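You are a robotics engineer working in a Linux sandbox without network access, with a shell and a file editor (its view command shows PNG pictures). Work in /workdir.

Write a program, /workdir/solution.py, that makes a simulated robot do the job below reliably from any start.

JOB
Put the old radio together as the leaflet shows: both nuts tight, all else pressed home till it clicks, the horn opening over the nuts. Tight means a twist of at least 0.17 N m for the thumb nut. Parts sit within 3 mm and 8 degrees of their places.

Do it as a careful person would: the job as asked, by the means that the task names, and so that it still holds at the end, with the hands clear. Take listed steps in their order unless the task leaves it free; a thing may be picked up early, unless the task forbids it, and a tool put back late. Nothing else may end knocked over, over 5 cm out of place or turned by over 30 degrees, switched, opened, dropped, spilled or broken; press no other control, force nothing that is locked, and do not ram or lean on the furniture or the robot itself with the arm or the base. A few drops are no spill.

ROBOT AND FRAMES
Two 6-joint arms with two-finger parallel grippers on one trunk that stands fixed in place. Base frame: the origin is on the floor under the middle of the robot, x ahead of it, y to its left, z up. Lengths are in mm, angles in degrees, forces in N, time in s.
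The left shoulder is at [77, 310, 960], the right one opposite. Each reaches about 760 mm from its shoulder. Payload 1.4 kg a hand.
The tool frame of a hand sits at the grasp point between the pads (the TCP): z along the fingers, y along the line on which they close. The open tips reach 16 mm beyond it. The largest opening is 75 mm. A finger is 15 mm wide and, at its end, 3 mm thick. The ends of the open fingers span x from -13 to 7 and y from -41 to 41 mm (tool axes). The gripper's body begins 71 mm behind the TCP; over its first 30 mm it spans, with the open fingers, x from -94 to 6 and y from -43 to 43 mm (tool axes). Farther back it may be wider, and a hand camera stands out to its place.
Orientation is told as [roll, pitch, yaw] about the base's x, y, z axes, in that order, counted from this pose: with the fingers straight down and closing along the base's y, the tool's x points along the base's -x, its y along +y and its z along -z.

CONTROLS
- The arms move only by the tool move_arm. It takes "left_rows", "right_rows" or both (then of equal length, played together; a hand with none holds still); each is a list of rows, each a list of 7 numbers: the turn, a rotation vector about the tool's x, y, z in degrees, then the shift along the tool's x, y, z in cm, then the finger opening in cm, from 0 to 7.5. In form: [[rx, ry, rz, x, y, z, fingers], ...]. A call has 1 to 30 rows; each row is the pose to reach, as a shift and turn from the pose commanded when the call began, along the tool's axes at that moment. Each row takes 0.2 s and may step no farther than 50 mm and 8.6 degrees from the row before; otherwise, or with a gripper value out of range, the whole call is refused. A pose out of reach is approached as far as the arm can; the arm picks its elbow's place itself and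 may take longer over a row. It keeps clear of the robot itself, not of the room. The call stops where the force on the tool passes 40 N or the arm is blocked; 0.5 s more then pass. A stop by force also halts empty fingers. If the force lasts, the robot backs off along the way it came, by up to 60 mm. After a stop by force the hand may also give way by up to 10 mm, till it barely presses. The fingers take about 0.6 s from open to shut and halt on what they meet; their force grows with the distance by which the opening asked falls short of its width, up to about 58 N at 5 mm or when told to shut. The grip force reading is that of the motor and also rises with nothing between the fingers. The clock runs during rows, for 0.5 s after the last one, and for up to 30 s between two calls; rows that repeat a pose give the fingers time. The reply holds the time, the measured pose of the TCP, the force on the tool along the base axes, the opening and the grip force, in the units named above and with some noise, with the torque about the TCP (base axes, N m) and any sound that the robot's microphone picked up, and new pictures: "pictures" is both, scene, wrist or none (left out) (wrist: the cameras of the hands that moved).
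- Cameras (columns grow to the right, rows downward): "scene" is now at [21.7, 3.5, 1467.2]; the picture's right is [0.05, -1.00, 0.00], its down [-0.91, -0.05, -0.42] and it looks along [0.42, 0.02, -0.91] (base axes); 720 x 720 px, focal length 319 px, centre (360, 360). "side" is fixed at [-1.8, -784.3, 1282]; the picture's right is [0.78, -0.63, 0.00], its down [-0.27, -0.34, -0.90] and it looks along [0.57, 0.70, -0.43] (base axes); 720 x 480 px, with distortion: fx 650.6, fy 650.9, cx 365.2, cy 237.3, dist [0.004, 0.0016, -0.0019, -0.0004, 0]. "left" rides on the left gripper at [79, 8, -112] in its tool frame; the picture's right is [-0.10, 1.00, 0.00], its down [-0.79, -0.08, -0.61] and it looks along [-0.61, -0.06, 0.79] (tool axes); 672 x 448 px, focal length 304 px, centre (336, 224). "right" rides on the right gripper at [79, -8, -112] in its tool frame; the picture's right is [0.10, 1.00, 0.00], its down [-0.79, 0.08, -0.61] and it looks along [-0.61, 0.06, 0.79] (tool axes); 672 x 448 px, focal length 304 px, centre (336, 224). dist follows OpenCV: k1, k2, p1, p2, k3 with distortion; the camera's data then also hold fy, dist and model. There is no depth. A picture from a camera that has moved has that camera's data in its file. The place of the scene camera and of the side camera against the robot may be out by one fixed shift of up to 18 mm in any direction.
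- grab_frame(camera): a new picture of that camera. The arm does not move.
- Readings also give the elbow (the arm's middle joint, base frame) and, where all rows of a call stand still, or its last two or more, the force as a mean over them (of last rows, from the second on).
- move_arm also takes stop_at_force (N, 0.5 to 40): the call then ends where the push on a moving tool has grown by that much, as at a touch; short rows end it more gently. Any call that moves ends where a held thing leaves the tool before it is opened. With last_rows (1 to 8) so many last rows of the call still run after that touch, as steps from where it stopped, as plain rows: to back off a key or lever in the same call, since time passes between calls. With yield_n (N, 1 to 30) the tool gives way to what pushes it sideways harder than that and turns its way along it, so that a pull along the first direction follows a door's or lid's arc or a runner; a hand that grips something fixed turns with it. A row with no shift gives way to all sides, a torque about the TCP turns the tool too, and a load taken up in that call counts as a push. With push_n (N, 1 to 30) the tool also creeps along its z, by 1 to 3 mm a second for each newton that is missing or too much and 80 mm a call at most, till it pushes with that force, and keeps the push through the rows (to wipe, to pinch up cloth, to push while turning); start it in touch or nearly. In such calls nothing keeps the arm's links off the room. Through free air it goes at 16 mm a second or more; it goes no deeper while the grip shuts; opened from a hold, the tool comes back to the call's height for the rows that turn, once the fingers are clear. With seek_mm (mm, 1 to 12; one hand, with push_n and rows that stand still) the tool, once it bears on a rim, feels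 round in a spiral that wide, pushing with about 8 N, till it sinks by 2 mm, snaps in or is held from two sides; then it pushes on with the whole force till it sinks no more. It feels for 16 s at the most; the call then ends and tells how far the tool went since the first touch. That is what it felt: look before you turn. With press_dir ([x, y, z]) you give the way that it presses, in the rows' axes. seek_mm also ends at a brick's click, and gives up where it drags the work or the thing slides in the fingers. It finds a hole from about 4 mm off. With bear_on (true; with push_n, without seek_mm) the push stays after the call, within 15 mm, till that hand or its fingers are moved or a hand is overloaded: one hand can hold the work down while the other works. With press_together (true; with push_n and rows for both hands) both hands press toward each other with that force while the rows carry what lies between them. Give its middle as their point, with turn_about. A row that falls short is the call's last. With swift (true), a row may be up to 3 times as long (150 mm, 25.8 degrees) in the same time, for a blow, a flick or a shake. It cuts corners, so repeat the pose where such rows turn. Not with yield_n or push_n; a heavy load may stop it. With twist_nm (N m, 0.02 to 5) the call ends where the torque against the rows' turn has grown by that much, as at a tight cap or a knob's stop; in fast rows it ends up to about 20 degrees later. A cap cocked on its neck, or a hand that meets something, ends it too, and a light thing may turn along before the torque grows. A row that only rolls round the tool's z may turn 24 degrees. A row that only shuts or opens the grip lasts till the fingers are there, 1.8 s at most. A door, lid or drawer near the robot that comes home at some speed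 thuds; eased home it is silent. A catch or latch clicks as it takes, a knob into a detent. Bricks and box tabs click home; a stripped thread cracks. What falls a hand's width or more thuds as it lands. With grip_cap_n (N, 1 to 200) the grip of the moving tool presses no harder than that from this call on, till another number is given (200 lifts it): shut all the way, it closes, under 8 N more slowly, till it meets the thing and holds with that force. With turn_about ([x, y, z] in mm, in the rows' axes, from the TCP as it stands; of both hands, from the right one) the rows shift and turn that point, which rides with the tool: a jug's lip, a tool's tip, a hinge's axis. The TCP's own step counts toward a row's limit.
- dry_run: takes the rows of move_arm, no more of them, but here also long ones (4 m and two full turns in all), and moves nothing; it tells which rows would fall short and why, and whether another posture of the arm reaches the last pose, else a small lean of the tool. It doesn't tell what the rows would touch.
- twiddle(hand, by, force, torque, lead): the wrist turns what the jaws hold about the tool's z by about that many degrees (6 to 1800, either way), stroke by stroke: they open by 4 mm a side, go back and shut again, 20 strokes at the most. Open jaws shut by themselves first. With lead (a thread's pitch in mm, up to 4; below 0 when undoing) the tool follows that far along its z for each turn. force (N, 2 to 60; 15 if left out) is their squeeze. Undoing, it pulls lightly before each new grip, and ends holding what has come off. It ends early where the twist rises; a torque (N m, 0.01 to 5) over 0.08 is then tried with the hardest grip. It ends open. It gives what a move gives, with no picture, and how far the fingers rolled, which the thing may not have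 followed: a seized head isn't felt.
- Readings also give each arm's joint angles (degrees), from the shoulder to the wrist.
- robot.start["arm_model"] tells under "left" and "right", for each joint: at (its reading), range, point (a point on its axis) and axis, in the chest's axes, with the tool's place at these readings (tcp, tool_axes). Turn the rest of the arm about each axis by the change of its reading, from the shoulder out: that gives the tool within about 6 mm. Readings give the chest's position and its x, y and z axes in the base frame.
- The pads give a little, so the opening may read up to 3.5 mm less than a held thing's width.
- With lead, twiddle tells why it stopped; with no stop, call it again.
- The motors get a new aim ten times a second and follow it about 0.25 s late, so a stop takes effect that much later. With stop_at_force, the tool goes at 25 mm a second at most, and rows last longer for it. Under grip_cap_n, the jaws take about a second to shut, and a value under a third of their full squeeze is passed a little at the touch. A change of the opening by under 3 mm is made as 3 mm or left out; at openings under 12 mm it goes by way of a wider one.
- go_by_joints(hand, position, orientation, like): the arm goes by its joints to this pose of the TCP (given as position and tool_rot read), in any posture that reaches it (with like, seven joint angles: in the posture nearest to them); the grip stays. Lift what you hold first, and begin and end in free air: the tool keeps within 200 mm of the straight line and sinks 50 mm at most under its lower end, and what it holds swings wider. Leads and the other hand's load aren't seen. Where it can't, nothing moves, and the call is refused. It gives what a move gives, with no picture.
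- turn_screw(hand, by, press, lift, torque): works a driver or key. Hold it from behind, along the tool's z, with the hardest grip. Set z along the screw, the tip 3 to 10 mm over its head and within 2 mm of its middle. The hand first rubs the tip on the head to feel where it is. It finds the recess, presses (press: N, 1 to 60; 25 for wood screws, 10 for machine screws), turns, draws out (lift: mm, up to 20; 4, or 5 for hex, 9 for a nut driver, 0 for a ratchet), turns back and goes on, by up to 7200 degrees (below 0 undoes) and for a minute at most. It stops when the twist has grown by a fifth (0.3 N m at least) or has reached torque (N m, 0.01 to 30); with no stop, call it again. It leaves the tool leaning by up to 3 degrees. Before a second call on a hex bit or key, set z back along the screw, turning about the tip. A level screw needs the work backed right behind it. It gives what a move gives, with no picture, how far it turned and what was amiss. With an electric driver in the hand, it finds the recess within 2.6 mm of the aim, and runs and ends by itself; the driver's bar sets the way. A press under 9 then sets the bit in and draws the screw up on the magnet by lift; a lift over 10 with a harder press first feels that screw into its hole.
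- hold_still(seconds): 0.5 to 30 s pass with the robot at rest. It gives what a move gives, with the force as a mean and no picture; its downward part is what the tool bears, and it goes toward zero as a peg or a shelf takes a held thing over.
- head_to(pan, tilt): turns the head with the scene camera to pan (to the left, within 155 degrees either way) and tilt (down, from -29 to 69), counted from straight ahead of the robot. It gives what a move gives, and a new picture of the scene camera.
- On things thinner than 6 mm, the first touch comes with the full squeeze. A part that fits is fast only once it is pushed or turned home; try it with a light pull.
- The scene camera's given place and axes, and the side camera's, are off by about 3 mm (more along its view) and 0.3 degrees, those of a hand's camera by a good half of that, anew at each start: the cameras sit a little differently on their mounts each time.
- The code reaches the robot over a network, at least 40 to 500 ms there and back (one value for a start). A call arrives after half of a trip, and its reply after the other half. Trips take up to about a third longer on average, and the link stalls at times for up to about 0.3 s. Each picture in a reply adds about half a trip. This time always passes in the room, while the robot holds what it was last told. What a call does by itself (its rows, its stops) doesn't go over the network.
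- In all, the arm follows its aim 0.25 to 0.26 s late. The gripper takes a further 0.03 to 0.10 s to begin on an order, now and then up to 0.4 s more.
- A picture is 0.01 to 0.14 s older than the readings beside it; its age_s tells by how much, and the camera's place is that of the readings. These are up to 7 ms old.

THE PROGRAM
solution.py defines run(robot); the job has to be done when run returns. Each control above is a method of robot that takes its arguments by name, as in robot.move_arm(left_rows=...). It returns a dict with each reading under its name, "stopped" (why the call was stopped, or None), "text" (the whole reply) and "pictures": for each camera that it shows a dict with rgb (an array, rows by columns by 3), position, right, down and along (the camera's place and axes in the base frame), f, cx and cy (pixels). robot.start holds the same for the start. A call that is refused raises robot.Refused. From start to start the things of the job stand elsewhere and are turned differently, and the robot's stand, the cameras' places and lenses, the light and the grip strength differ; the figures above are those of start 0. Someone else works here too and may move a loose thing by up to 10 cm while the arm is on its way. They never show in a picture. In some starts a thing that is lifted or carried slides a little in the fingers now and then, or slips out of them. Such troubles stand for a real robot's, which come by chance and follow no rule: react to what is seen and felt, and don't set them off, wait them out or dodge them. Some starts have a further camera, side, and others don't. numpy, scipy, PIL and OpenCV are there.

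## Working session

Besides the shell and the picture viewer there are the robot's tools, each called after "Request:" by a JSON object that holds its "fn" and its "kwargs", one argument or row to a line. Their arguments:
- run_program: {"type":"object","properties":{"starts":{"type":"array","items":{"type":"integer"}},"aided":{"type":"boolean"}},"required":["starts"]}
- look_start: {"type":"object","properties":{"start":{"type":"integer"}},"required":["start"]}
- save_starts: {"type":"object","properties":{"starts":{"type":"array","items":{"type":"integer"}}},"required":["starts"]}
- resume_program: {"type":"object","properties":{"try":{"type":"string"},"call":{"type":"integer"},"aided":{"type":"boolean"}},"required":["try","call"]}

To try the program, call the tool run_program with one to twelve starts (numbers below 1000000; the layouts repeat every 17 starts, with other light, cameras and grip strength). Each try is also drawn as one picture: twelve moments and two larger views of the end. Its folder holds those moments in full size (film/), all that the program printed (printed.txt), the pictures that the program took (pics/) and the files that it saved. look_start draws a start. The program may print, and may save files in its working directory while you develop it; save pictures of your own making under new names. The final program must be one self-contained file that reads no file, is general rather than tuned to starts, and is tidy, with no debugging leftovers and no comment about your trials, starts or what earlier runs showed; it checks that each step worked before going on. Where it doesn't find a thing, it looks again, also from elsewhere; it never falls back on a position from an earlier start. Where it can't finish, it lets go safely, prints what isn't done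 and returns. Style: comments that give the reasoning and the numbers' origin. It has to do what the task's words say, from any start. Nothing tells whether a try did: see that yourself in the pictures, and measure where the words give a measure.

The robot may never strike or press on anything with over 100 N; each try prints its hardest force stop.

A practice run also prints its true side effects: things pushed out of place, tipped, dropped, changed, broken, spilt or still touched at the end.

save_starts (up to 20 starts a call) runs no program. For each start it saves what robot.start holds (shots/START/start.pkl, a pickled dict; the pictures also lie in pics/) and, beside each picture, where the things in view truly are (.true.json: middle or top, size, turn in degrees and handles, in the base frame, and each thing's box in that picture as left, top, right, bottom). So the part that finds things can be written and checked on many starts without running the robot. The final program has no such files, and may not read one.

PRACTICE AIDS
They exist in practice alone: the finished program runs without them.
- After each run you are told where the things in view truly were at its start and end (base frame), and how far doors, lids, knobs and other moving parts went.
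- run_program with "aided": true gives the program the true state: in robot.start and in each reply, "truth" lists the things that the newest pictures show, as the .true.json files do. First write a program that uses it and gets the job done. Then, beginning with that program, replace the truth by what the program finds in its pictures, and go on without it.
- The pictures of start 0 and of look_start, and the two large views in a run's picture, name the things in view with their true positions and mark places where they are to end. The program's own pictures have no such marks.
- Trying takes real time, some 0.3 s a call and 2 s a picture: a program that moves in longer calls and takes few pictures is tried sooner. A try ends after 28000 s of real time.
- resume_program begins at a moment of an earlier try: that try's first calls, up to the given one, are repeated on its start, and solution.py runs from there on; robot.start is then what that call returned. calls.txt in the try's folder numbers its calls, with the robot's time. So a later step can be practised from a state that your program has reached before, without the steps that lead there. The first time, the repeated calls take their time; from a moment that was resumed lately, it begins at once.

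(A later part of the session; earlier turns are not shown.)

```bash
cd /workdir; head -c 29000 src/g_work.py
```

```text
# ---------------------------------------------------------------------------------------------
# The work.
# ---------------------------------------------------------------------------------------------

# A part finds its hole from a good mm off, and the cameras aim about as well. So it is tried at
# the points of a honeycomb round the aim, the nearest first.
SPOTS = np.vstack([(0, 0)] + [
    radius * carry(turn(Z, first + np.array([0, 180, 60, 240, 120, 300])), X)[:, :2]
    for radius, first in ((1.7, 0), (2.9, 30), (3.4, 0))])
# It hovers this far over the rim and is sent this far past it.
HOVER, PLUNGE = 3, 8.5
# A nut bites 6.5 mm above its seat and goes down by 1 mm a turn. It needs 0.17 N m, and the
# wrist's friction falsifies the reading by up to 0.1.
THREAD, TIGHT = 6.5, 0.30
# A part is given up after so many setbacks.
PATIENCE = 7


class Worker:
    def __init__(self, robot):
        self.robot, self.bench = robot, Bench()
        self.arms = [Arm(robot, "left"), Arm(robot, "right")]
        self.planner, self.posts = Planner(self.bench, self.arms), []

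    # ----- Getting ready

    def get_ready(self):
        for arm in self.arms:
            # The hands start high above the table and only draw farther off.
            arm.travel(np.linspace(arm.q, arm.parked, 30))
        for pan, tilt in [(0, 56), (0, 45), (15, 62), (-15, 62)]:
            picture = self.robot.head_to(pan=pan, tilt=tilt)["pictures"]["scene"]
            if self.bench.first_sight(picture):
                break
        else:
            raise Setback("the cabinet is not to be seen")
        self.bench.survey(picture)
        TRACE("survey", self.bench, picture)
        for arm in self.arms:
            self.calibrate(arm)

    def viewpoints(self, arm, centre, nearest, farthest, aside=0, askance=0, count=3000):
        """Joint angles, well clear of everything, at which the hand's camera looks at `centre`.

        aside:   how many mm to the left or right of it they may look instead.
        askance: how many degrees to a side of the picture it may show.
        Gives also by how many degrees each line of sight slants.
        """
        yaw, tilt, lean, aside, askance, far = self.planner.random.uniform(
            (-130, -70, -35, -aside, -askance, nearest), (130, 40, 35, aside, askance, farthest),
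            (count, 6)).T
        tools = turn(Z, yaw) @ turn(Y, tilt) @ turn(X, lean) @ FINGERS_DOWN
        # Off the picture's middle, by 18 degrees or to one side, the fingers do not hide it.
        sight = carry(tools @ turn(Y, -20 - 0.6 * np.abs(askance)) @ turn(X, askance), Z)
        tools[:, :3, 3] = (centre + np.outer(aside, Y) - sight * far[:, None]
                           - carry(tools, arm.mount[:3, 3]))
        q, slant = arm.joints(tools), angle(sight, -Z)
        some = (arm.slack(q) > 8) & (slant < 60 + np.abs(askance) / 3)
        centres, radii = arm.balls(q[some], 75)
        some[some] = self.bench.clearance(centres, radii + 20) > 20
        return q[some], slant[some]

    def calibrate(self, arm):
        """Finds the joints' offsets and the camera's seat from views of the cabinet."""
        bench, sightings = self.bench, []
        views = self.viewpoints(arm, bench.cabinet[:3, 3], 220, 340, 80)[0]
        # The task's figures: joints up to 6 degrees off, the head camera up to 18 mm, a hand's
        # camera about 2 mm and 0.2 degrees. Play and sag blur each view by 0.15 degrees, 0.7 mm.
        spread, start = np.repeat([3.0, 12, 2, 0.2], (6, 3, 3, 3)), arm.errors.copy()
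        blur = np.diag(np.repeat([0.15, 0.7], 3) ** 2)

        def miss(errors, q, camera):
            off = inv(arm.camera(q, errors)) @ camera
            return np.concatenate([turn_of(off), off[..., :3, 3]], -1)

        def misses(errors):
            return np.concatenate([(errors - start) / spread] + [
                root @ miss(errors, q, camera) for q, camera, root in sightings])

        unsure = np.diag(spread ** 2)
        for _ in range(min(16, len(views))):
            slopes = np.stack([miss(arm.errors + 0.1 * step, views, arm.camera(views)) / 0.1
                               for step in np.eye(15)], -1)
            doubts = slopes @ unsure @ np.swapaxes(slopes, 1, 2)
            # The view that tells the most is next, if it is not far to go.
            k = np.argmax(np.linalg.slogdet(doubts + blur)[1] - np.abs(views - arm.q).max(1) / 60)
            goal, views = views[k], np.delete(views, k, 0)
            degrees = np.clip(2 * np.sqrt(np.diag(doubts[k])[:3].max()), 0.6, 4.5)
            try:
                self.go(arm, goal, spare=5 * degrees)
            except Setback:
                continue
            view = bench.look(arm)
            T, found, weight = bench.find_cabinet(view, arm, degrees)
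            TRACE("calibration", view, CABINET, T, found, degrees)
            if found > 0.62:
                root = np.linalg.inv(np.linalg.cholesky(np.linalg.inv(weight) + blur))
                sightings.append((arm.q, bench.cabinet @ inv(T) @ view.T, root))
                solution = least_squares(misses, arm.errors, loss="soft_l1", f_scale=2)
                arm.errors, unsure = solution.x, np.linalg.inv(solution.jac.T @ solution.jac)
                TRACE("errors", arm, solution.fun[15:])
            if len(sightings) == 7:
                return
        if len(sightings) < 4:
            raise Setback(f"the {arm.name} hand's camera does not find the cabinet")

    # ----- Moving

    def go(self, arm, goal, spare=0):
        """Takes the arm through free air to these joint angles, with the other out of the way."""
        if not self.planner.other(arm).held:
            self.park(self.planner.other(arm))
        if arm.slack(goal) < -3:
            raise Setback("it is out of reach")
        if not arm.travel(self.planner.route(arm, goal, spare)):
            raise Setback("the arm was stopped on its way")

    def park(self, arm):
        if not arm.away and not arm.travel(self.planner.route(arm, arm.parked)):
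            raise Setback("the arm was stopped on its way back")

    @staticmethod
    def edge_along(arm, way):
        """Shifts the hand by `way`, or by as much of it as is within reach."""
        path = arm.joints(line(arm.tool(), shift(way) @ arm.tool(), 4))
        some = np.logical_and.accumulate(arm.slack(path) > min(-3, arm.slack(arm.q) - 1))
        if some.any():
            arm.travel(path[some], 0.4)

    # ----- Finding

    def survey(self, afresh=False):
        for arm in self.arms:
            self.park(arm)
        for thing in self.bench.things * afresh:
            thing.T = thing.known = None
        picture = self.robot.grab_frame(camera="scene")["pictures"]["scene"]
        self.bench.survey(picture)
        TRACE("survey", self.bench, picture)

    def look_at(self, point, far, slant=0):
        """A view of a point from about so far off and so aslant, by the hand better placed for it."""
        best = (np.inf, None, None)
        for arm in self.arms:
            views, slants = self.viewpoints(arm, point, far - 20, far + 30)
            costs = (np.abs(slants - slant) / 12 + np.abs(views - arm.q).max(1) / 50
                     - arm.side * point[1] / 200)
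            if len(views) and costs.min() < best[0]:
                best = (costs.min(), arm, views[costs.argmin()])
        _, arm, goal = best
        if arm is None:
            raise Setback("no hand's camera gets a view of it")
        self.go(arm, goal)
        return arm, self.bench.look(arm)

    def inspect(self, thing):
        """Takes a close look at a thing and its neighbours. Tells whether it is really there."""
        shape, neighbours = thing.kind.shape, self.bench.neighbours(thing, 45)
        # A tall thing that stands would hide its own foot from straight above.
        tall = shape.high[2] * thing.T[2, 2] > 70
        arm, view = self.look_at(thing.middle, 195 + 1.2 * shape.radius, 45 * tall)
        for other in neighbours:
            self.bench.find_loose(view, arm, other, True)
        if not self.bench.find_loose(view, arm, thing, True):
            return False
        for other in neighbours:
            if clash(shape, thing.T, other.kind.shape, other.T):
                other.T = other.known = None
        return True

    def look_around(self, thing):
        """Seeks a thing with the hands' cameras, which see behind what the head's cannot."""
        for x, y in grid((40, -160), (0, 300, -300)):
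            try:
                view = self.look_at(self.bench.cabinet[:3, 3] + (x, y, -PANEL_HEIGHT), 330)[1]
            except Setback:
                continue
            self.bench.find_things(view, [thing])
            if thing.T is not None:
                return

    def locate(self, thing, just_laid):
        """Makes sure where a thing lies now: someone may have moved it, or it may have fallen."""
        for attempt in range(6):
            if attempt or not just_laid:
                self.survey()
            if thing.known is not None and (attempt or thing.T is None):
                thing.T = thing.known
            if thing.T is None:
                self.look_around(thing)
            if thing.T is None:
                if not thing.mistakes:
                    break
                thing.mistakes = []
            elif self.inspect(thing):
                return
            else:
                # The first miss may mean that it has been moved only just now.
                thing.mistakes += [thing.middle] * (attempt > 0)
                thing.T, thing.known = None, None if thing.known is thing.T else thing.known
        raise Setback("it is not to be found")

    # ----- Taking and laying down

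    def take(self, move):
        bench, arm, thing, kind = self.bench, move.arm, move.thing, move.thing.kind
        width, grip = kind.widths[move.grip], kind.grips[move.grip]
        thing.T, arm.gap = move.start, width + ROOM
        self.go(arm, arm.joints(move.start @ grip @ shift(-STAND_OFF * Z)))
        if not bench.find_loose(bench.look(arm), arm, thing, False):
            raise Setback("it is not where it was")
        aim = thing.T @ grip
        TRACE("take", thing, inv(move.start @ grip) @ aim)
        # The joints' play swallows small corrections, so a poor arrival is made again from 12 mm.
        for back in (0.6 * STAND_OFF, 12):
            ran = arm.straight(aim @ shift(-back * Z), aim)
            off = inv(arm.tool()) @ aim
            TRACE("at grip", thing, off)
            if not ran or np.linalg.norm(off[:3, 3] * (1, 0.5, 1)) < 1.5:
                break
        if not ran or np.linalg.norm(off[:3, 3] * (1, 0.5, 1)) > 3.5:
            raise Setback("the fingers met something")
        arm.fingers(0)
        TRACE("gripped", arm, thing, width)
        if not -5 < arm.opening - width < 4.5:
            arm.fingers(width + ROOM)
            raise Setback("the fingers did not close on it as they should")
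        # The pads bring it to their middle and square to them; the rest of the miss remains.
        arm.anchor = arm.grip = shift(off[:3, 3] * (1, 0, 1)) @ turn(Y, turn_of(off)[1]) @ inv(grip)
        arm.held, arm.taken = thing, (thing.T, arm.tool())
        thing.T = thing.known = None
        self.edge_along(arm, LIFT * Z)
        self.check_hold(arm)

    def check_hold(self, arm):
        """Looks how the part sits in the hand. Gives the view."""
        if not arm.loaded:
            raise Setback("it slipped out of the fingers")
        view = self.bench.look(arm)
        self.bench.find_held(view, arm)
        return view

    def lay_down(self, arm, end, planned):
        """Lays the held part at `end`. `planned` is the tool's pose for that if it has not slid."""
        bench, thing = self.bench, arm.held
        self.go(arm, arm.joints(shift(LIFT * Z) @ planned))
        self.check_hold(arm)
        level, tool = bench.level(carry(end, thing.kind.shape.middle)), end @ inv(arm.grip)
        q = arm.joints(tool)
        if arm.slack(q) < -2 or bench.clearance(*arm.balls(q, arm.opening + ROOM)) < -2:
            # It has slid too far for that, and is let go of where it first touches.
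            lowest = carry(planned @ arm.grip, thing.kind.shape.points)[:, 2].min()
            tool = shift(max(level - lowest, -2) * Z) @ planned
        # The table's height is known to some 1.5 mm.
        arm.straight(shift(-1.5 * Z) @ tool, speed=0.25, free=False)
        TRACE("laid", arm, arm.part @ inv(end), arm.command - arm.q)
        self.let_go(arm, ROOM)
        thing.T = thing.known = end
        self.edge_along(arm, -STAND_OFF * arm.tool()[:3, 2])

    @staticmethod
    def let_go(arm, room):
        arm.fingers(arm.opening + 2 + room, grip_cap_n=200)
        arm.held = None

    def recover(self):
        """After a setback: puts back what is held, and draws the hands off."""
        for arm in self.arms:
            if arm.loaded:
                self.edge_along(arm, LIFT * Z)
                self.lay_down(arm, *arm.taken)
                continue
            if arm.gap == 0:
                self.let_go(arm, RELEASE)
            if self.bench.clearance(*arm.balls(arm.q, arm.opening)) < 15:
                self.edge_along(arm, -STAND_OFF * arm.tool()[:3, 2])

    # ----- Fitting

    @staticmethod
    def dip(arm, seat, rim, spot, depth):
        """Brings the held part over its seat, `spot` beside it, and lowers it past the rim."""
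        part, wrist = arm.part, arm.links(arm.q)[1]
        ahead = unit((seat[:3, 3] - wrist[:3, 3]) * (1, 1, 0))
        # A part that misses is swept ahead as the wrist folds, so it starts a little short.
        over = shift((spot[0] - 0.5) * ahead + spot[1] * np.cross(Z, ahead) + (rim + HOVER) * Z) @ seat
        # The swing joint has 2 mm of backlash, so it always comes in from the same side.
        aside = shift(3 * unit(np.cross(Z, seat[:3, 3] - arm.base))) @ over
        raised = shift(max(over[2, 3] - part[2, 3], 0) * Z) @ part
        poses = [line(part, raised, 3), line(raised, aside, 3, 2), [aside], line(aside, over, 1.5), [over]]
        if depth:
            poses += [line(over, shift(-(HOVER + depth) * Z) @ over, 2)]
        path = arm.reaching(np.concatenate(poses) @ inv(arm.grip))
        if not arm.follow(np.vstack([path, path[-1]]), free=not depth):
            raise Setback("the hand was stopped over the seat")

    def watch_posts(self, arm, at):
        """Two poses of the other arm from which its camera sees the held horn's plug and `at`."""
        bench, other = self.bench, self.planner.other(arm)
        views = self.viewpoints(other, at + 15 * Z, 200, 360, askance=40, count=40000)[0]
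        views = views[self.planner.apart(other, *other.balls(views, 75)) > 40][:400]
        if len(views) < 2:
            raise Setback("the other hand gets no view of its place")
        eyes = other.camera(views)[:, :3, 3]
        # Lines of sight to the near half of the socket's rim and to the plug above it.
        toward = unit((eyes - at) * (1, 1, 0))
        marks = np.stack([at + 27 * carry(turn(Z, degrees), toward) + height * Z
                          for degrees in (-80, 0, 80) for height in (4, 25, 45)], 1)
        shares = np.linspace(0.04, 0.85, 24)[:, None]
        rays = (1 - shares) * marks[:, :, None] + shares * eyes[:, None, None]
        clear = np.minimum(bench.clearance(rays, 0), self.planner.apart(other, rays, 0)) > 1
        own = carry(inv(other.tool(views)), rays.reshape(len(views), -1, 3)).reshape(-1, 3)
        own = np.min([np.linalg.norm(own - ball, axis=1) - radius
                      for ball, radius in zip(hand_at(75), HAND_BALLS[:, 3]) if ball[0] < 20], 0)
        clear &= own.reshape(rays.shape[:3]).min(2) > 6
        costs = (6 * (~clear).mean(1) + np.linalg.norm(eyes - at, axis=1) / 150
                 + np.abs(angle(eyes - at, Z) - 52) / 25)
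        # Depth comes from the angle between the two.
        pairs = (costs[:, None] + costs + np.abs(views[:, None] - views).max(2) / 100
                 + 60 / (1 + np.minimum(angle(eyes[:, None] - at, eyes - at), 60)))
        pair = list(np.unravel_index(pairs.argmin(), pairs.shape))
        TRACE("posts", len(views), pairs.min(), (eyes - at)[pair], clear[pair].mean(1))
        return list(views[pair])

    def sight(self, arm, place, touching=False):
        """The poses of the held part's seat and of that part, as a camera sees them together."""
        bench, other = self.bench, self.planner.other(arm)
        if not arm.loaded:
            raise Setback("it slipped out of the fingers")
        if arm.held.kind is not HORN:
            view = bench.look(arm) if touching else self.check_hold(arm)
            cabinet = bench.find_socket(view, arm, place[:3, 3])
            if cabinet is None:
                raise Setback("its place is not to be seen")
            return cabinet @ place, arm.part
        # The horn's bell hides plug and socket from the hand that holds it.
        socket, views = carry(bench.cabinet, (*place[:2, 3], 0)), []
        self.posts, other.gap = self.posts[::-1] or self.watch_posts(arm, socket), 75
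        for post in self.posts:
            if np.abs(other.q - post).max() > 2:
                self.go(other, post)
            view = bench.look(other)
            view.hide_balls(*arm.balls(arm.q, arm.opening))
            cabinet = bench.find_socket(bench.without(view, arm), other, place[:3, 3])
            if cabinet is None:
                raise Setback("its place is not to be seen")
            view = bench.without(view, other, HORN.shape, shift(socket + 5 * Z - HORN.shape.middle))
            view.T = bench.cabinet @ inv(cabinet) @ view.T
            views.append(view)
        part = bench.find_horn(views, arm)
        if part is None:
            raise Setback("its plug is not to be seen")
        return bench.cabinet @ place, part

    def line_up(self, arm, place, rim):
        """Brings the held part just over its place. Gives that place as the hand sees it."""
        for _ in range(4):
            seat, part = self.sight(arm, place)
            arm.grip = inv(arm.tool()) @ part
            if arm.held.kind.round:
                # Only its axis matters, so the hand need not turn about that.
                seat = pose(swing(part[:3, 2], seat[:3, 2])[:3, :3] @ part[:3, :3], seat[:3, 3])
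            miss = inv(shift((rim + HOVER) * Z) @ seat) @ part
            TRACE("line up", arm, miss, inv(self.bench.cabinet @ place) @ seat)
            q = arm.joints(shift(np.outer((0, rim), Z)) @ seat @ inv(arm.grip))
            if self.bench.clearance(*arm.balls(q, arm.opening)).min() < -4:
                raise Setback("it sits so in the fingers that they would hit the radio")
            if np.linalg.norm(miss[:3, 3]) < 3 and np.linalg.norm(turn_of(miss)) < 2:
                break
            self.dip(arm, seat, rim, (0, 0), 0)
        return seat

    def thread(self, arm, place, rim):
        """Gets the held part into its hole or onto its pin. Gives its seat as it was felt."""
        for k, spot in enumerate(SPOTS):
            # A miss may shift it in the fingers, the long horn most easily.
            if k % (2 if arm.held.kind is HORN else 4) == 0:
                if k:
                    self.dip(arm, seat, rim, (0, 0), 0)
                seat = self.line_up(arm, place, rim)
                TRACE("lined up", self, arm, seat, k)
            self.dip(arm, seat, rim, spot, PLUNGE)
            TRACE("dip", arm, seat, rim, spot)
            # Even on the rim the readings sink by 2 to 5 mm as the arm gives, so a camera decides.
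            if (arm.part - seat)[2, 3] < rim - 2.5:
                arm.bear(pose(seat[:3, :3], [*arm.part[:2, 3], max(seat[2, 3], arm.part[2, 3] - 5)]), 3)
                TRACE("light", arm, seat, rim, spot)
                seen_seat, seen = self.sight(arm, place, touching=True)
                TRACE("seen", (seen - seen_seat)[:3, 3] - rim * Z)
                if (seen - seen_seat)[2, 3] < rim - 4:
                    return pose(seat[:3, :3], [*arm.part[:2, 3], seat[2, 3]])
        raise Setback("it did not find its hole")

    @staticmethod
    def press_home(arm, seat, clicks):
        """Pushes harder and harder till it clicks. The task names 6 to 30 N."""
        for force in (6, 11, 16, 21, 26, 31, 36) if clicks else (6,):
            if "snap" in arm.heard or not arm.bear(seat, force):
                break
            TRACE("push", arm, seat, force)
            # A part that is held askew jams, so the hand gives way to the couple on it.
            seat = turn(2 * arm.couple(force), 1, seat[:3, 3]) @ seat
        for force in (3, 0):
            arm.bear(seat, force)
        TRACE("push", arm, seat, 0)
        if clicks and "snap" not in arm.heard:
            raise Setback("it did not click")

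    def stroke(self, arm, thing, nut, grip):
        """The tool's poses, degree by degree, that turn a nut as far clockwise as there is room."""
        tools = nut @ turn(Z, -np.arange(181)) @ grip
        q = arm.joints(tools[::5])
        free = (arm.slack(q) > -1) & (self.bench.clearance(*arm.balls(q, 25), thing) > -1)
        # Whole eighths of a turn, so that the fingers meet its flats again.
        span = 5 * (np.argmin(np.r_[free, False]) - 1) // 45 * 45
        if span < 45:
            raise Setback("the hand has no room to turn it")
        return tools[:span + 1]

    def start_nut(self, arm, place, rim):
        """Sets the held nut on its stud and turns it till the thread has taken it."""
        for spot in SPOTS[:9]:
            seat = self.line_up(arm, place, rim)
            TRACE("lined up", self, arm, seat, np.any(spot))
            self.dip(arm, seat, rim, spot, 3)
            nut = pose(seat[:3, :3], arm.part[:3, 3])
            tools = self.stroke(arm, arm.held, nut, inv(arm.grip))
            arm.bear(nut, 6)
            TRACE("push", arm, seat, 6)
            path = arm.paced(arm.joints(tools), 0.9)
            for rows in np.array_split(path, 2):
                arm.aim = rows[-1]
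                arm.play(arm.wound(rows, -6 * Z))
            TRACE("push", arm, seat, "turned", len(tools))
            # A nut that has bitten follows a pull of 6 mm by some 2 mm, as the arm gives.
            before = arm.tool()
            arm.straight(shift(6 * Z) @ before, free=False)
            TRACE("push", arm, seat, "pulled", (arm.tool() - before)[2, 3])
            if (arm.tool() - before)[2, 3] < 3.8:
                arm.straight(before, free=False)
                return len(tools)
            arm.travel(arm.joints(shift(7 * Z) @ tools[::-1]), 0.9)
        raise Setback("it does not take to its thread")

    @staticmethod
    def wring(arm, tools, slow):
        """Turns a nut along a stroke, the first `slow` degrees step by step.

        Gives how far it went and whether it is tight.
        """
        path, at = arm.joints(tools), 0
        while at < len(path) - 1:
            if at < slow:
                at += 1
                arm.follow(path[[at]], free=False)
            elif arm.travel(path[at:], free=False, twist_nm=0.15):
                at = len(path) - 1
            else:
                at = max(at, np.linalg.norm(turn_of(inv(tools) @ arm.tool()), axis=1).argmin())
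                slow = at + 12
            TRACE("wring", at, arm, arm.torque, arm.reply[arm.name + "_ft_force"], arm.reply[arm.name + "_grasp_force"], arm.heard)
            if arm.torque[2] > TIGHT:
                return at, True
        return at, False

    def tighten(self, move):
        """Runs a nut down its stud, stroke by stroke, till two grips in a row find it tight."""
        bench, arm, thing = self.bench, move.arm, move.thing
        place, grip, width = inv(bench.cabinet) @ move.end, NUT.grips[move.grip], NUT.widths[move.grip]
        arm.gap, phase, tight = width + RELEASE + 2, 0, 0
        self.go(arm, arm.joints(shift(LIFT * Z) @ move.end @ grip))
        for k in range(70):
            if k % 3 == 0 or phase:
                cabinet = bench.find_socket(bench.look(arm), arm, place[:3, 3])
                if cabinet is None:
                    raise Setback("its stud is not to be seen")
            nut = shift(max(THREAD - thing.turned / 360, 0) * Z) @ cabinet @ place
            tools = self.stroke(arm, thing, nut, grip)
            arm.straight(shift(14 * Z) @ tools[phase], tools[phase], speed=0.4)
            # So light a grip rides over the nut's corners before its thread could strip.
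            arm.fingers(0, grip_cap_n=16)
            TRACE("regrip", k, arm, inv(bench.cabinet) @ cabinet, arm.reply[arm.name + "_ft_force"])
            gripped, empty = abs(arm.opening - width) < 4, arm.opening < 4
            went, felt = self.wring(arm, tools[phase:], 12 * bool(tight)) if gripped else (0, False)
            thing.turned, phase = thing.turned + went, (phase + went) % 45
            tight = felt * (1 + (tight and went < 20))
            arm.fingers(width + RELEASE + 2, grip_cap_n=200)
            self.edge_along(arm, 14 * Z)
            TRACE("nut", self, arm, thing, tight)
            if not gripped:
                thing.place = None if empty else thing.place
                raise Setback("the fingers did not close on it as they should")
            if tight == 2:
                return
            back = shift(14 * Z) @ tools[:np.linalg.norm(turn_of(inv(tools) @ arm.tool()), axis=1).argmin() + 1]
            arm.travel(arm.joints(back[::-1]), 2.2, swift=True)
        raise Setback("it does not get tight")

    def fit_in(self, move):
        bench, arm, thing = self.bench, move.arm, move.thing
        place, rim = inv(bench.cabinet) @ move.end, DEPTHS[bench.things.index(thing)]
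        self.go(arm, arm.joints(shift((rim + 14) * Z) @ move.end @ thing.kind.grips[move.grip]))
        arm.heard, self.posts = "", []
        if thing.kind is NUT:
            thing.turned = self.start_nut(arm, place, rim)
        else:
            self.press_home(arm, self.thread(arm, place, rim), clicks=thing.kind is not LINK)
        self.let_go(arm, RELEASE)
        thing.place = place
        self.edge_along(arm, 30 * (Z if thing.kind is NUT else -arm.tool()[:3, 2]))
        TRACE("fitted", self, arm, thing)

    def choose(self, thing, shunned):
        """The next move: of the thing itself, or of a neighbour that lies in its way."""
        if thing.place is not None:
            return self.planner.turning_move(thing, shunned[NUT])
        for other in self.planner.hindrances(thing):
            move = self.planner.next_move(other, shunned[other.kind], thing)
            if move:
                return move
        move = self.planner.next_move(thing, shunned[thing.kind])
        if move is None:
            # What seems to be in the way may be a mistake.
            self.survey(afresh=True)
            raise Setback("no hand can take it as it lies")
        return move

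    def mount(self, thing):
        """Gets one part from wherever it lies into its place. Tells whether that worked."""
        shunned, setbacks = {kind: np.zeros((2, len(kind.grips))) for kind in PARTS}, 0
        just_laid = False
        for _ in range(20):
            move = None
            try:
                self.recover()
                if thing.place is None:
                    self.locate(thing, just_laid)
                move, just_laid = self.choose(thing, shunned), False
                if thing.place is not None:
                    self.tighten(move)
                    return True
                self.take(move)
                if not move.final:
                    self.lay_down(move.arm, move.end, move.end @ move.thing.kind.grips[move.grip])
                    just_laid = True
                    continue
                self.fit_in(move)
                if thing.kind is not NUT:
                    return True
            except Setback as setback:
                print(f"{thing.kind.name}: {setback}")
                TRACE("SETBACK", setback)
                setbacks, just_laid = setbacks + (1 if move else 3), False
                if setbacks > PATIENCE:
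                    break
                if move:
                    # The next try is to differ from this one.
                    grips = move.thing.kind.grips
                    off = inv(grips[move.grip]) @ grips
                    unlike = np.linalg.norm(off[:, :3, 3], axis=1) / 20 + np.linalg.norm(turn_of(off), axis=1) / 25
                    shunned[move.thing.kind][self.arms.index(move.arm)] += 1.5 * np.exp(-unlike)
        return False

    def stand_down(self):
        """Leaves both hands empty and clear of the table."""
        for _ in range(3):
            try:
                self.recover()
                for arm in self.arms:
                    self.park(arm)
                return
            except Setback as setback:
                print(f"drawing back: {setback}")


def run(robot):
    worker, done = Worker(robot), 0
    t
```

```bash
cd /workdir; tail -c +29001 src/g_work.py; cat src/z_debug.py; cat dev/x6.py dev/x7.py; cat dev/sub.py
```

```text
ry:
        worker.get_ready()
    except Setback as setback:
        print(setback)
    else:
        # The leaflet's order is kept, so a part that fails ends the work.
        while done < len(PARTS) and worker.mount(worker.bench.things[done]):
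            done += 1
    if worker.bench.cabinet is not None:
        worker.stand_down()
    left = ", ".join(kind.name for kind in PARTS[done:])
    print(f"Not fitted: {left}." if left else "The radio is put together.")


import os, pickle, time
np.set_printoptions(precision=1, suppress=True, linewidth=200)
_LOG = open("log.txt", "a")
_N = [0]


def say(*a):
    print("%6.1f" % (time.time() - _T0[0]), *a, file=_LOG, flush=True)


_T0 = [time.time()]


def _six(T):
    return "%s %s" % (T[:3, 3], turn_of(T))


def _overlay(view, items, name, text="", pad=25, size=(420, 320), flip=True):
    im = np.clip(view.rgb, 0, 255).astype(np.uint8)
    im[view.free == 0] = im[view.free == 0] * .75 + (0, 0, 40)
    uv = np.vstack([view.project(carry(T, s.edges(carry(inv(T), view.eye))[0]))[0] for s, T in items] + [np.zeros((0, 2))])
    wh = np.array(im.shape[1::-1])
    uv = uv[((uv >= 0) & (uv < wh)).all(1)]
    lo, hi = (np.zeros(2, int), wh) if len(uv) == 0 else (np.clip(uv.min(0) - pad, 0, wh - 20).astype(int), (uv.max(0) + pad).astype(int))
    im = im[lo[1]:hi[1], lo[0]:hi[0]]
    k = min(size[0] / im.shape[1], size[1] / im.shape[0])
    im = cv2.resize(im, None, fx=k, fy=k, interpolation=cv2.INTER_CUBIC)
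    for a in np.round((uv - lo + .5) * k - .5).astype(int):
        if 0 <= a[0] < im.shape[1] and 0 <= a[1] < im.shape[0]:
            im[a[1]:a[1] + 1 + (k > 2), a[0]:a[0] + 1 + (k > 2)] = (0, 255, 255)
    im = np.ascontiguousarray(im[::-1, ::-1] if flip else im)
    _N[0] += 1
    cv2.putText(im, "%d %s %s" % (_N[0], name, text), (3, 13), 0, .45, (255, 255, 0), 1, cv2.LINE_AA)
    os.makedirs("o", exist_ok=True)
    cv2.imwrite("o/%04d_%s.jpg" % (_N[0], name), im[:, :, ::-1], [1, 92])
    return "#%d" % _N[0]


def TRACE(what, *a):
    if what in ("socket", "loose", "held", "calibration", "seated", "horn"):
        text = " ".join("%.2f" % x for x in a[3:])
        say("  ", what, _overlay(a[0], [a[1:3]], what, text), text, a[2][:3, 3], "z", np.round(a[2][:3, 2], 2).tolist())
    elif what == "survey":
        view = View(a[1])
        view.T = a[0].head_error @ view.T
        say(what, _overlay(view, a[0].standing(), what, size=(1100, 500), flip=False), "cabinet", _six(a[0].cabinet),
            [t.kind.name for t in a[0].things if t.T is None and t.place is None])
    elif what == "look":
        os.makedirs("looks", exist_ok=True)
        spy = a[1].robot
        pickle.dump(dict(_state(a[0], [a[1]]), hand=a[1].name, reply={k: v for k, v in a[1].reply.items() if k != "pictures"}, truth=spy.last.get("truth"),
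                         picture=dict(spy.last["pictures"][a[1].name], rgb=cv2.imencode(".jpg", spy.last["pictures"][a[1].name]["rgb"][:, :, ::-1], [1, 98, cv2.IMWRITE_JPEG_SAMPLING_FACTOR, cv2.IMWRITE_JPEG_SAMPLING_FACTOR_444])[1])),
                    open("looks/%04d.pkl" % spy.n, "wb"))
        say("   look", spy.n)
    elif what in ("dip", "light", "push"):
        arm, seat, r = a[0], a[1], a[0].reply
        say("   ", what, a[2:] if what == "push" else a[3], "->", (arm.part - seat)[:3, 3] - (0 if what == "push" else a[2] * Z), "turn", turn_of(arm.part @ inv(seat)), "F", r[arm.name + "_ft_force"], "T", r[arm.name + "_wrist_torque"], "lag", arm.command - arm.q, arm.heard)
    elif what == "lined up":
        say("  lined up: tilt %.0f" % angle(a[1].tool()[:3, 2], -Z), "eye", (inv(a[0].bench.cabinet) @ a[1].camera(a[1].q))[:3, 3] - (inv(a[0].bench.cabinet) @ a[2])[:3, 3], "gap", a[1].opening)
        if not a[3]:
            keep_state(a[0], "lined%d" % a[0].bench.things.index(a[1].held))
    elif what == "fitted":
        w, arm, thing = a
        view = w.bench.look(arm)
        cab = w.bench.find_socket(view, arm, thing.place[:3, 3])
        if cab is not None:
            seat = cab @ thing.place
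            T, found, _ = view.fit(thing.kind.shape, seat, seat, (2, 2, 2, 2, 2, 4), (3, 3, 2, 2, 1, 1, 1))
            TRACE("seated", view, thing.kind.shape, T, found)
            say("FITTED", thing.kind.name, "rel", _six(inv(seat) @ T), "truth", _truth_off(w, thing))
        keep_state(w, "done%d" % w.bench.things.index(thing))
    elif what == "nut":
        w, arm, thing, tight = a
        truth = []
        if tight or thing.turned > 1800:
            w.robot.grab_frame(camera=arm.name)
            truth = _truth_off(w, thing)
        say("  nut turned", thing.turned, "tight", tight, truth)
    elif what == "errors":
        say("  ", what, a[0].name, a[0].errors, "rms %.2f" % np.sqrt(np.mean(a[1] ** 2)))
    elif what == "plan":
        G = a[0].kind.grips[a[2]]
        say("PLAN", a[0].kind.name, "LR"[a[1]], "grip", a[2], "at", G[:3, 3], "z", np.round(G[:3, 2], 2).tolist(), "cost %.1f take %.1f put %.1f" % a[3:6], "final" if a[6] else "spare")
    else:
        say(" ", what, *[_six(x) if isinstance(x, np.ndarray) and x.shape == (4, 4) else "%s gap %.1f" % (x.name, x.opening) if isinstance(x, Arm)
                         else x.kind.name if isinstance(x, Thing) else "%.2f" % x if isinstance(x, float) else x for x in a])


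class Spy:
    """Logs every call and keeps the pictures' data."""

    def __init__(self, robot):
        self.robot, self.start, self.Refused, self.n, self.last = robot, robot.start, robot.Refused, 0, robot.start
        self.calls = open("replies.txt", "a")

    def __getattr__(self, name):
        def call(**kw):
            r = self.last = getattr(self.robot, name)(**kw)
            self.n += 1
            opts = {k: (len(v) if k.endswith("rows") and isinstance(v, list) else np.round(v, 2).tolist() if isinstance(v, list) else v) for k, v in kw.items()}
            print("=== %d %s %s\n%s" % (self.n, name, opts, r["text"]), file=self.calls, flush=True)
            if r.get("stopped"):
                say("  call", self.n, "STOPPED", r["stopped"])
            return r
        return call


def _state(bench, arms):
    return dict(bench={k: v for k, v in vars(bench).items() if k != "things"}, things=[(t.T, t.place) for t in bench.things], turned=[t.turned for t in bench.things],
                arms=[dict(errors=a.errors, gap=a.gap, aim=a.aim, command=a.command, wood=a.wood, grip=a.grip, anchor=a.anchor, taken=a.taken, held=bench.things.index(a.held) if a.held else None) for a in arms])


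def _truth_off(w, thing):
    word = thing.kind.name.split()[-1]
    truth = w.robot.last.get("truth") or []
    return [(t["centre"], t["yaw"], t["tilt"]) for t in truth if word in t["name"] and np.linalg.norm((np.array(t["centre"]) - (w.bench.cabinet @ thing.place)[:3, 3])[:2]) < 30]


def keep_state(w, name):
    pickle.dump(_state(w.bench, w.arms), open("state_%s.pkl" % name, "wb"))
    say("STATE", name, "call", w.robot.n)


def load_state(w, path):
    state = pickle.load(open(path, "rb"))
    vars(w.bench).update(state["bench"])
    for t, (T, place) in zip(w.bench.things, state["things"]):
        t.T, t.place = T, place
    for t, turned in zip(w.bench.things, state.get("turned", [])):
        t.turned = turned
    for a, s in zip(w.arms, state["arms"]):
        vars(a).update(s, held=None if s["held"] is None else w.bench.things[s["held"]])

PATIENCE = 3


def run(robot):
    w = Worker(Spy(robot))
    w.get_ready()
    keep_state(w, "ready")
    for n, thing in enumerate(w.bench.things[:12]):
        say("STEP", n, thing.kind.name)
        say("RESULT", n, w.mount(thing))
    w.stand_down()
    w.survey()


def run(robot):
    w = Worker(Spy(robot))
    load_state(w, "/workdir/runs/016_start3/state_done1.pkl")
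    for a in w.arms:
        a.aim = a.command = a.q
    b, thing = w.bench, w.bench.things[1]
    move = w.planner.turning_move(thing, 0)
    arm = move.arm
    place, grip, width = inv(b.cabinet) @ move.end, NUT.grips[move.grip], NUT.widths[move.grip]
    arm.gap = 33
    cabinet = b.find_socket(b.look(arm), arm, place[:3, 3])
    nut = shift(0.5 * Z) @ cabinet @ place
    tools = w.stroke(arm, thing, nut, grip)
    arm.straight(shift(14 * Z) @ tools[0], tools[0], speed=0.4)
    arm.fingers(0, grip_cap_n=200)
    path = arm.joints(tools)
    for at in range(2, len(path), 2):
        arm.follow(path[[at, at, at]], free=False)
        r = arm.reply
        truth = ""
        if at % 4 == 0:
            w.robot.grab_frame(camera=arm.name)
            truth = _truth_off(w, thing)
        say(at, "hand %.1f" % -turn_of(arm.tool() @ inv(tools[0]))[2], "T", r["right_wrist_torque"], "lag", np.round(arm.command - arm.q, 2).tolist(), "gap", arm.opening, r["right_grasp_force"], arm.heard, truth, [k for k in r if "mean" in k])
        if arm.heard or arm.torque[2] > 2:
            break
    arm.fingers(33)
def sub(path, old, new):
    s=open(path).read()
    assert s.count(old)==1, (path, old, s.count(old))
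    open(path,'w').write(s.replace(old,new))
A,B,C,D,E,F,G,ZD=['/workdir/src/'+n+'.py' for n in 'a_geometry b_models c_vision d_arm e_bench f_plan g_work z_debug'.split()]
```

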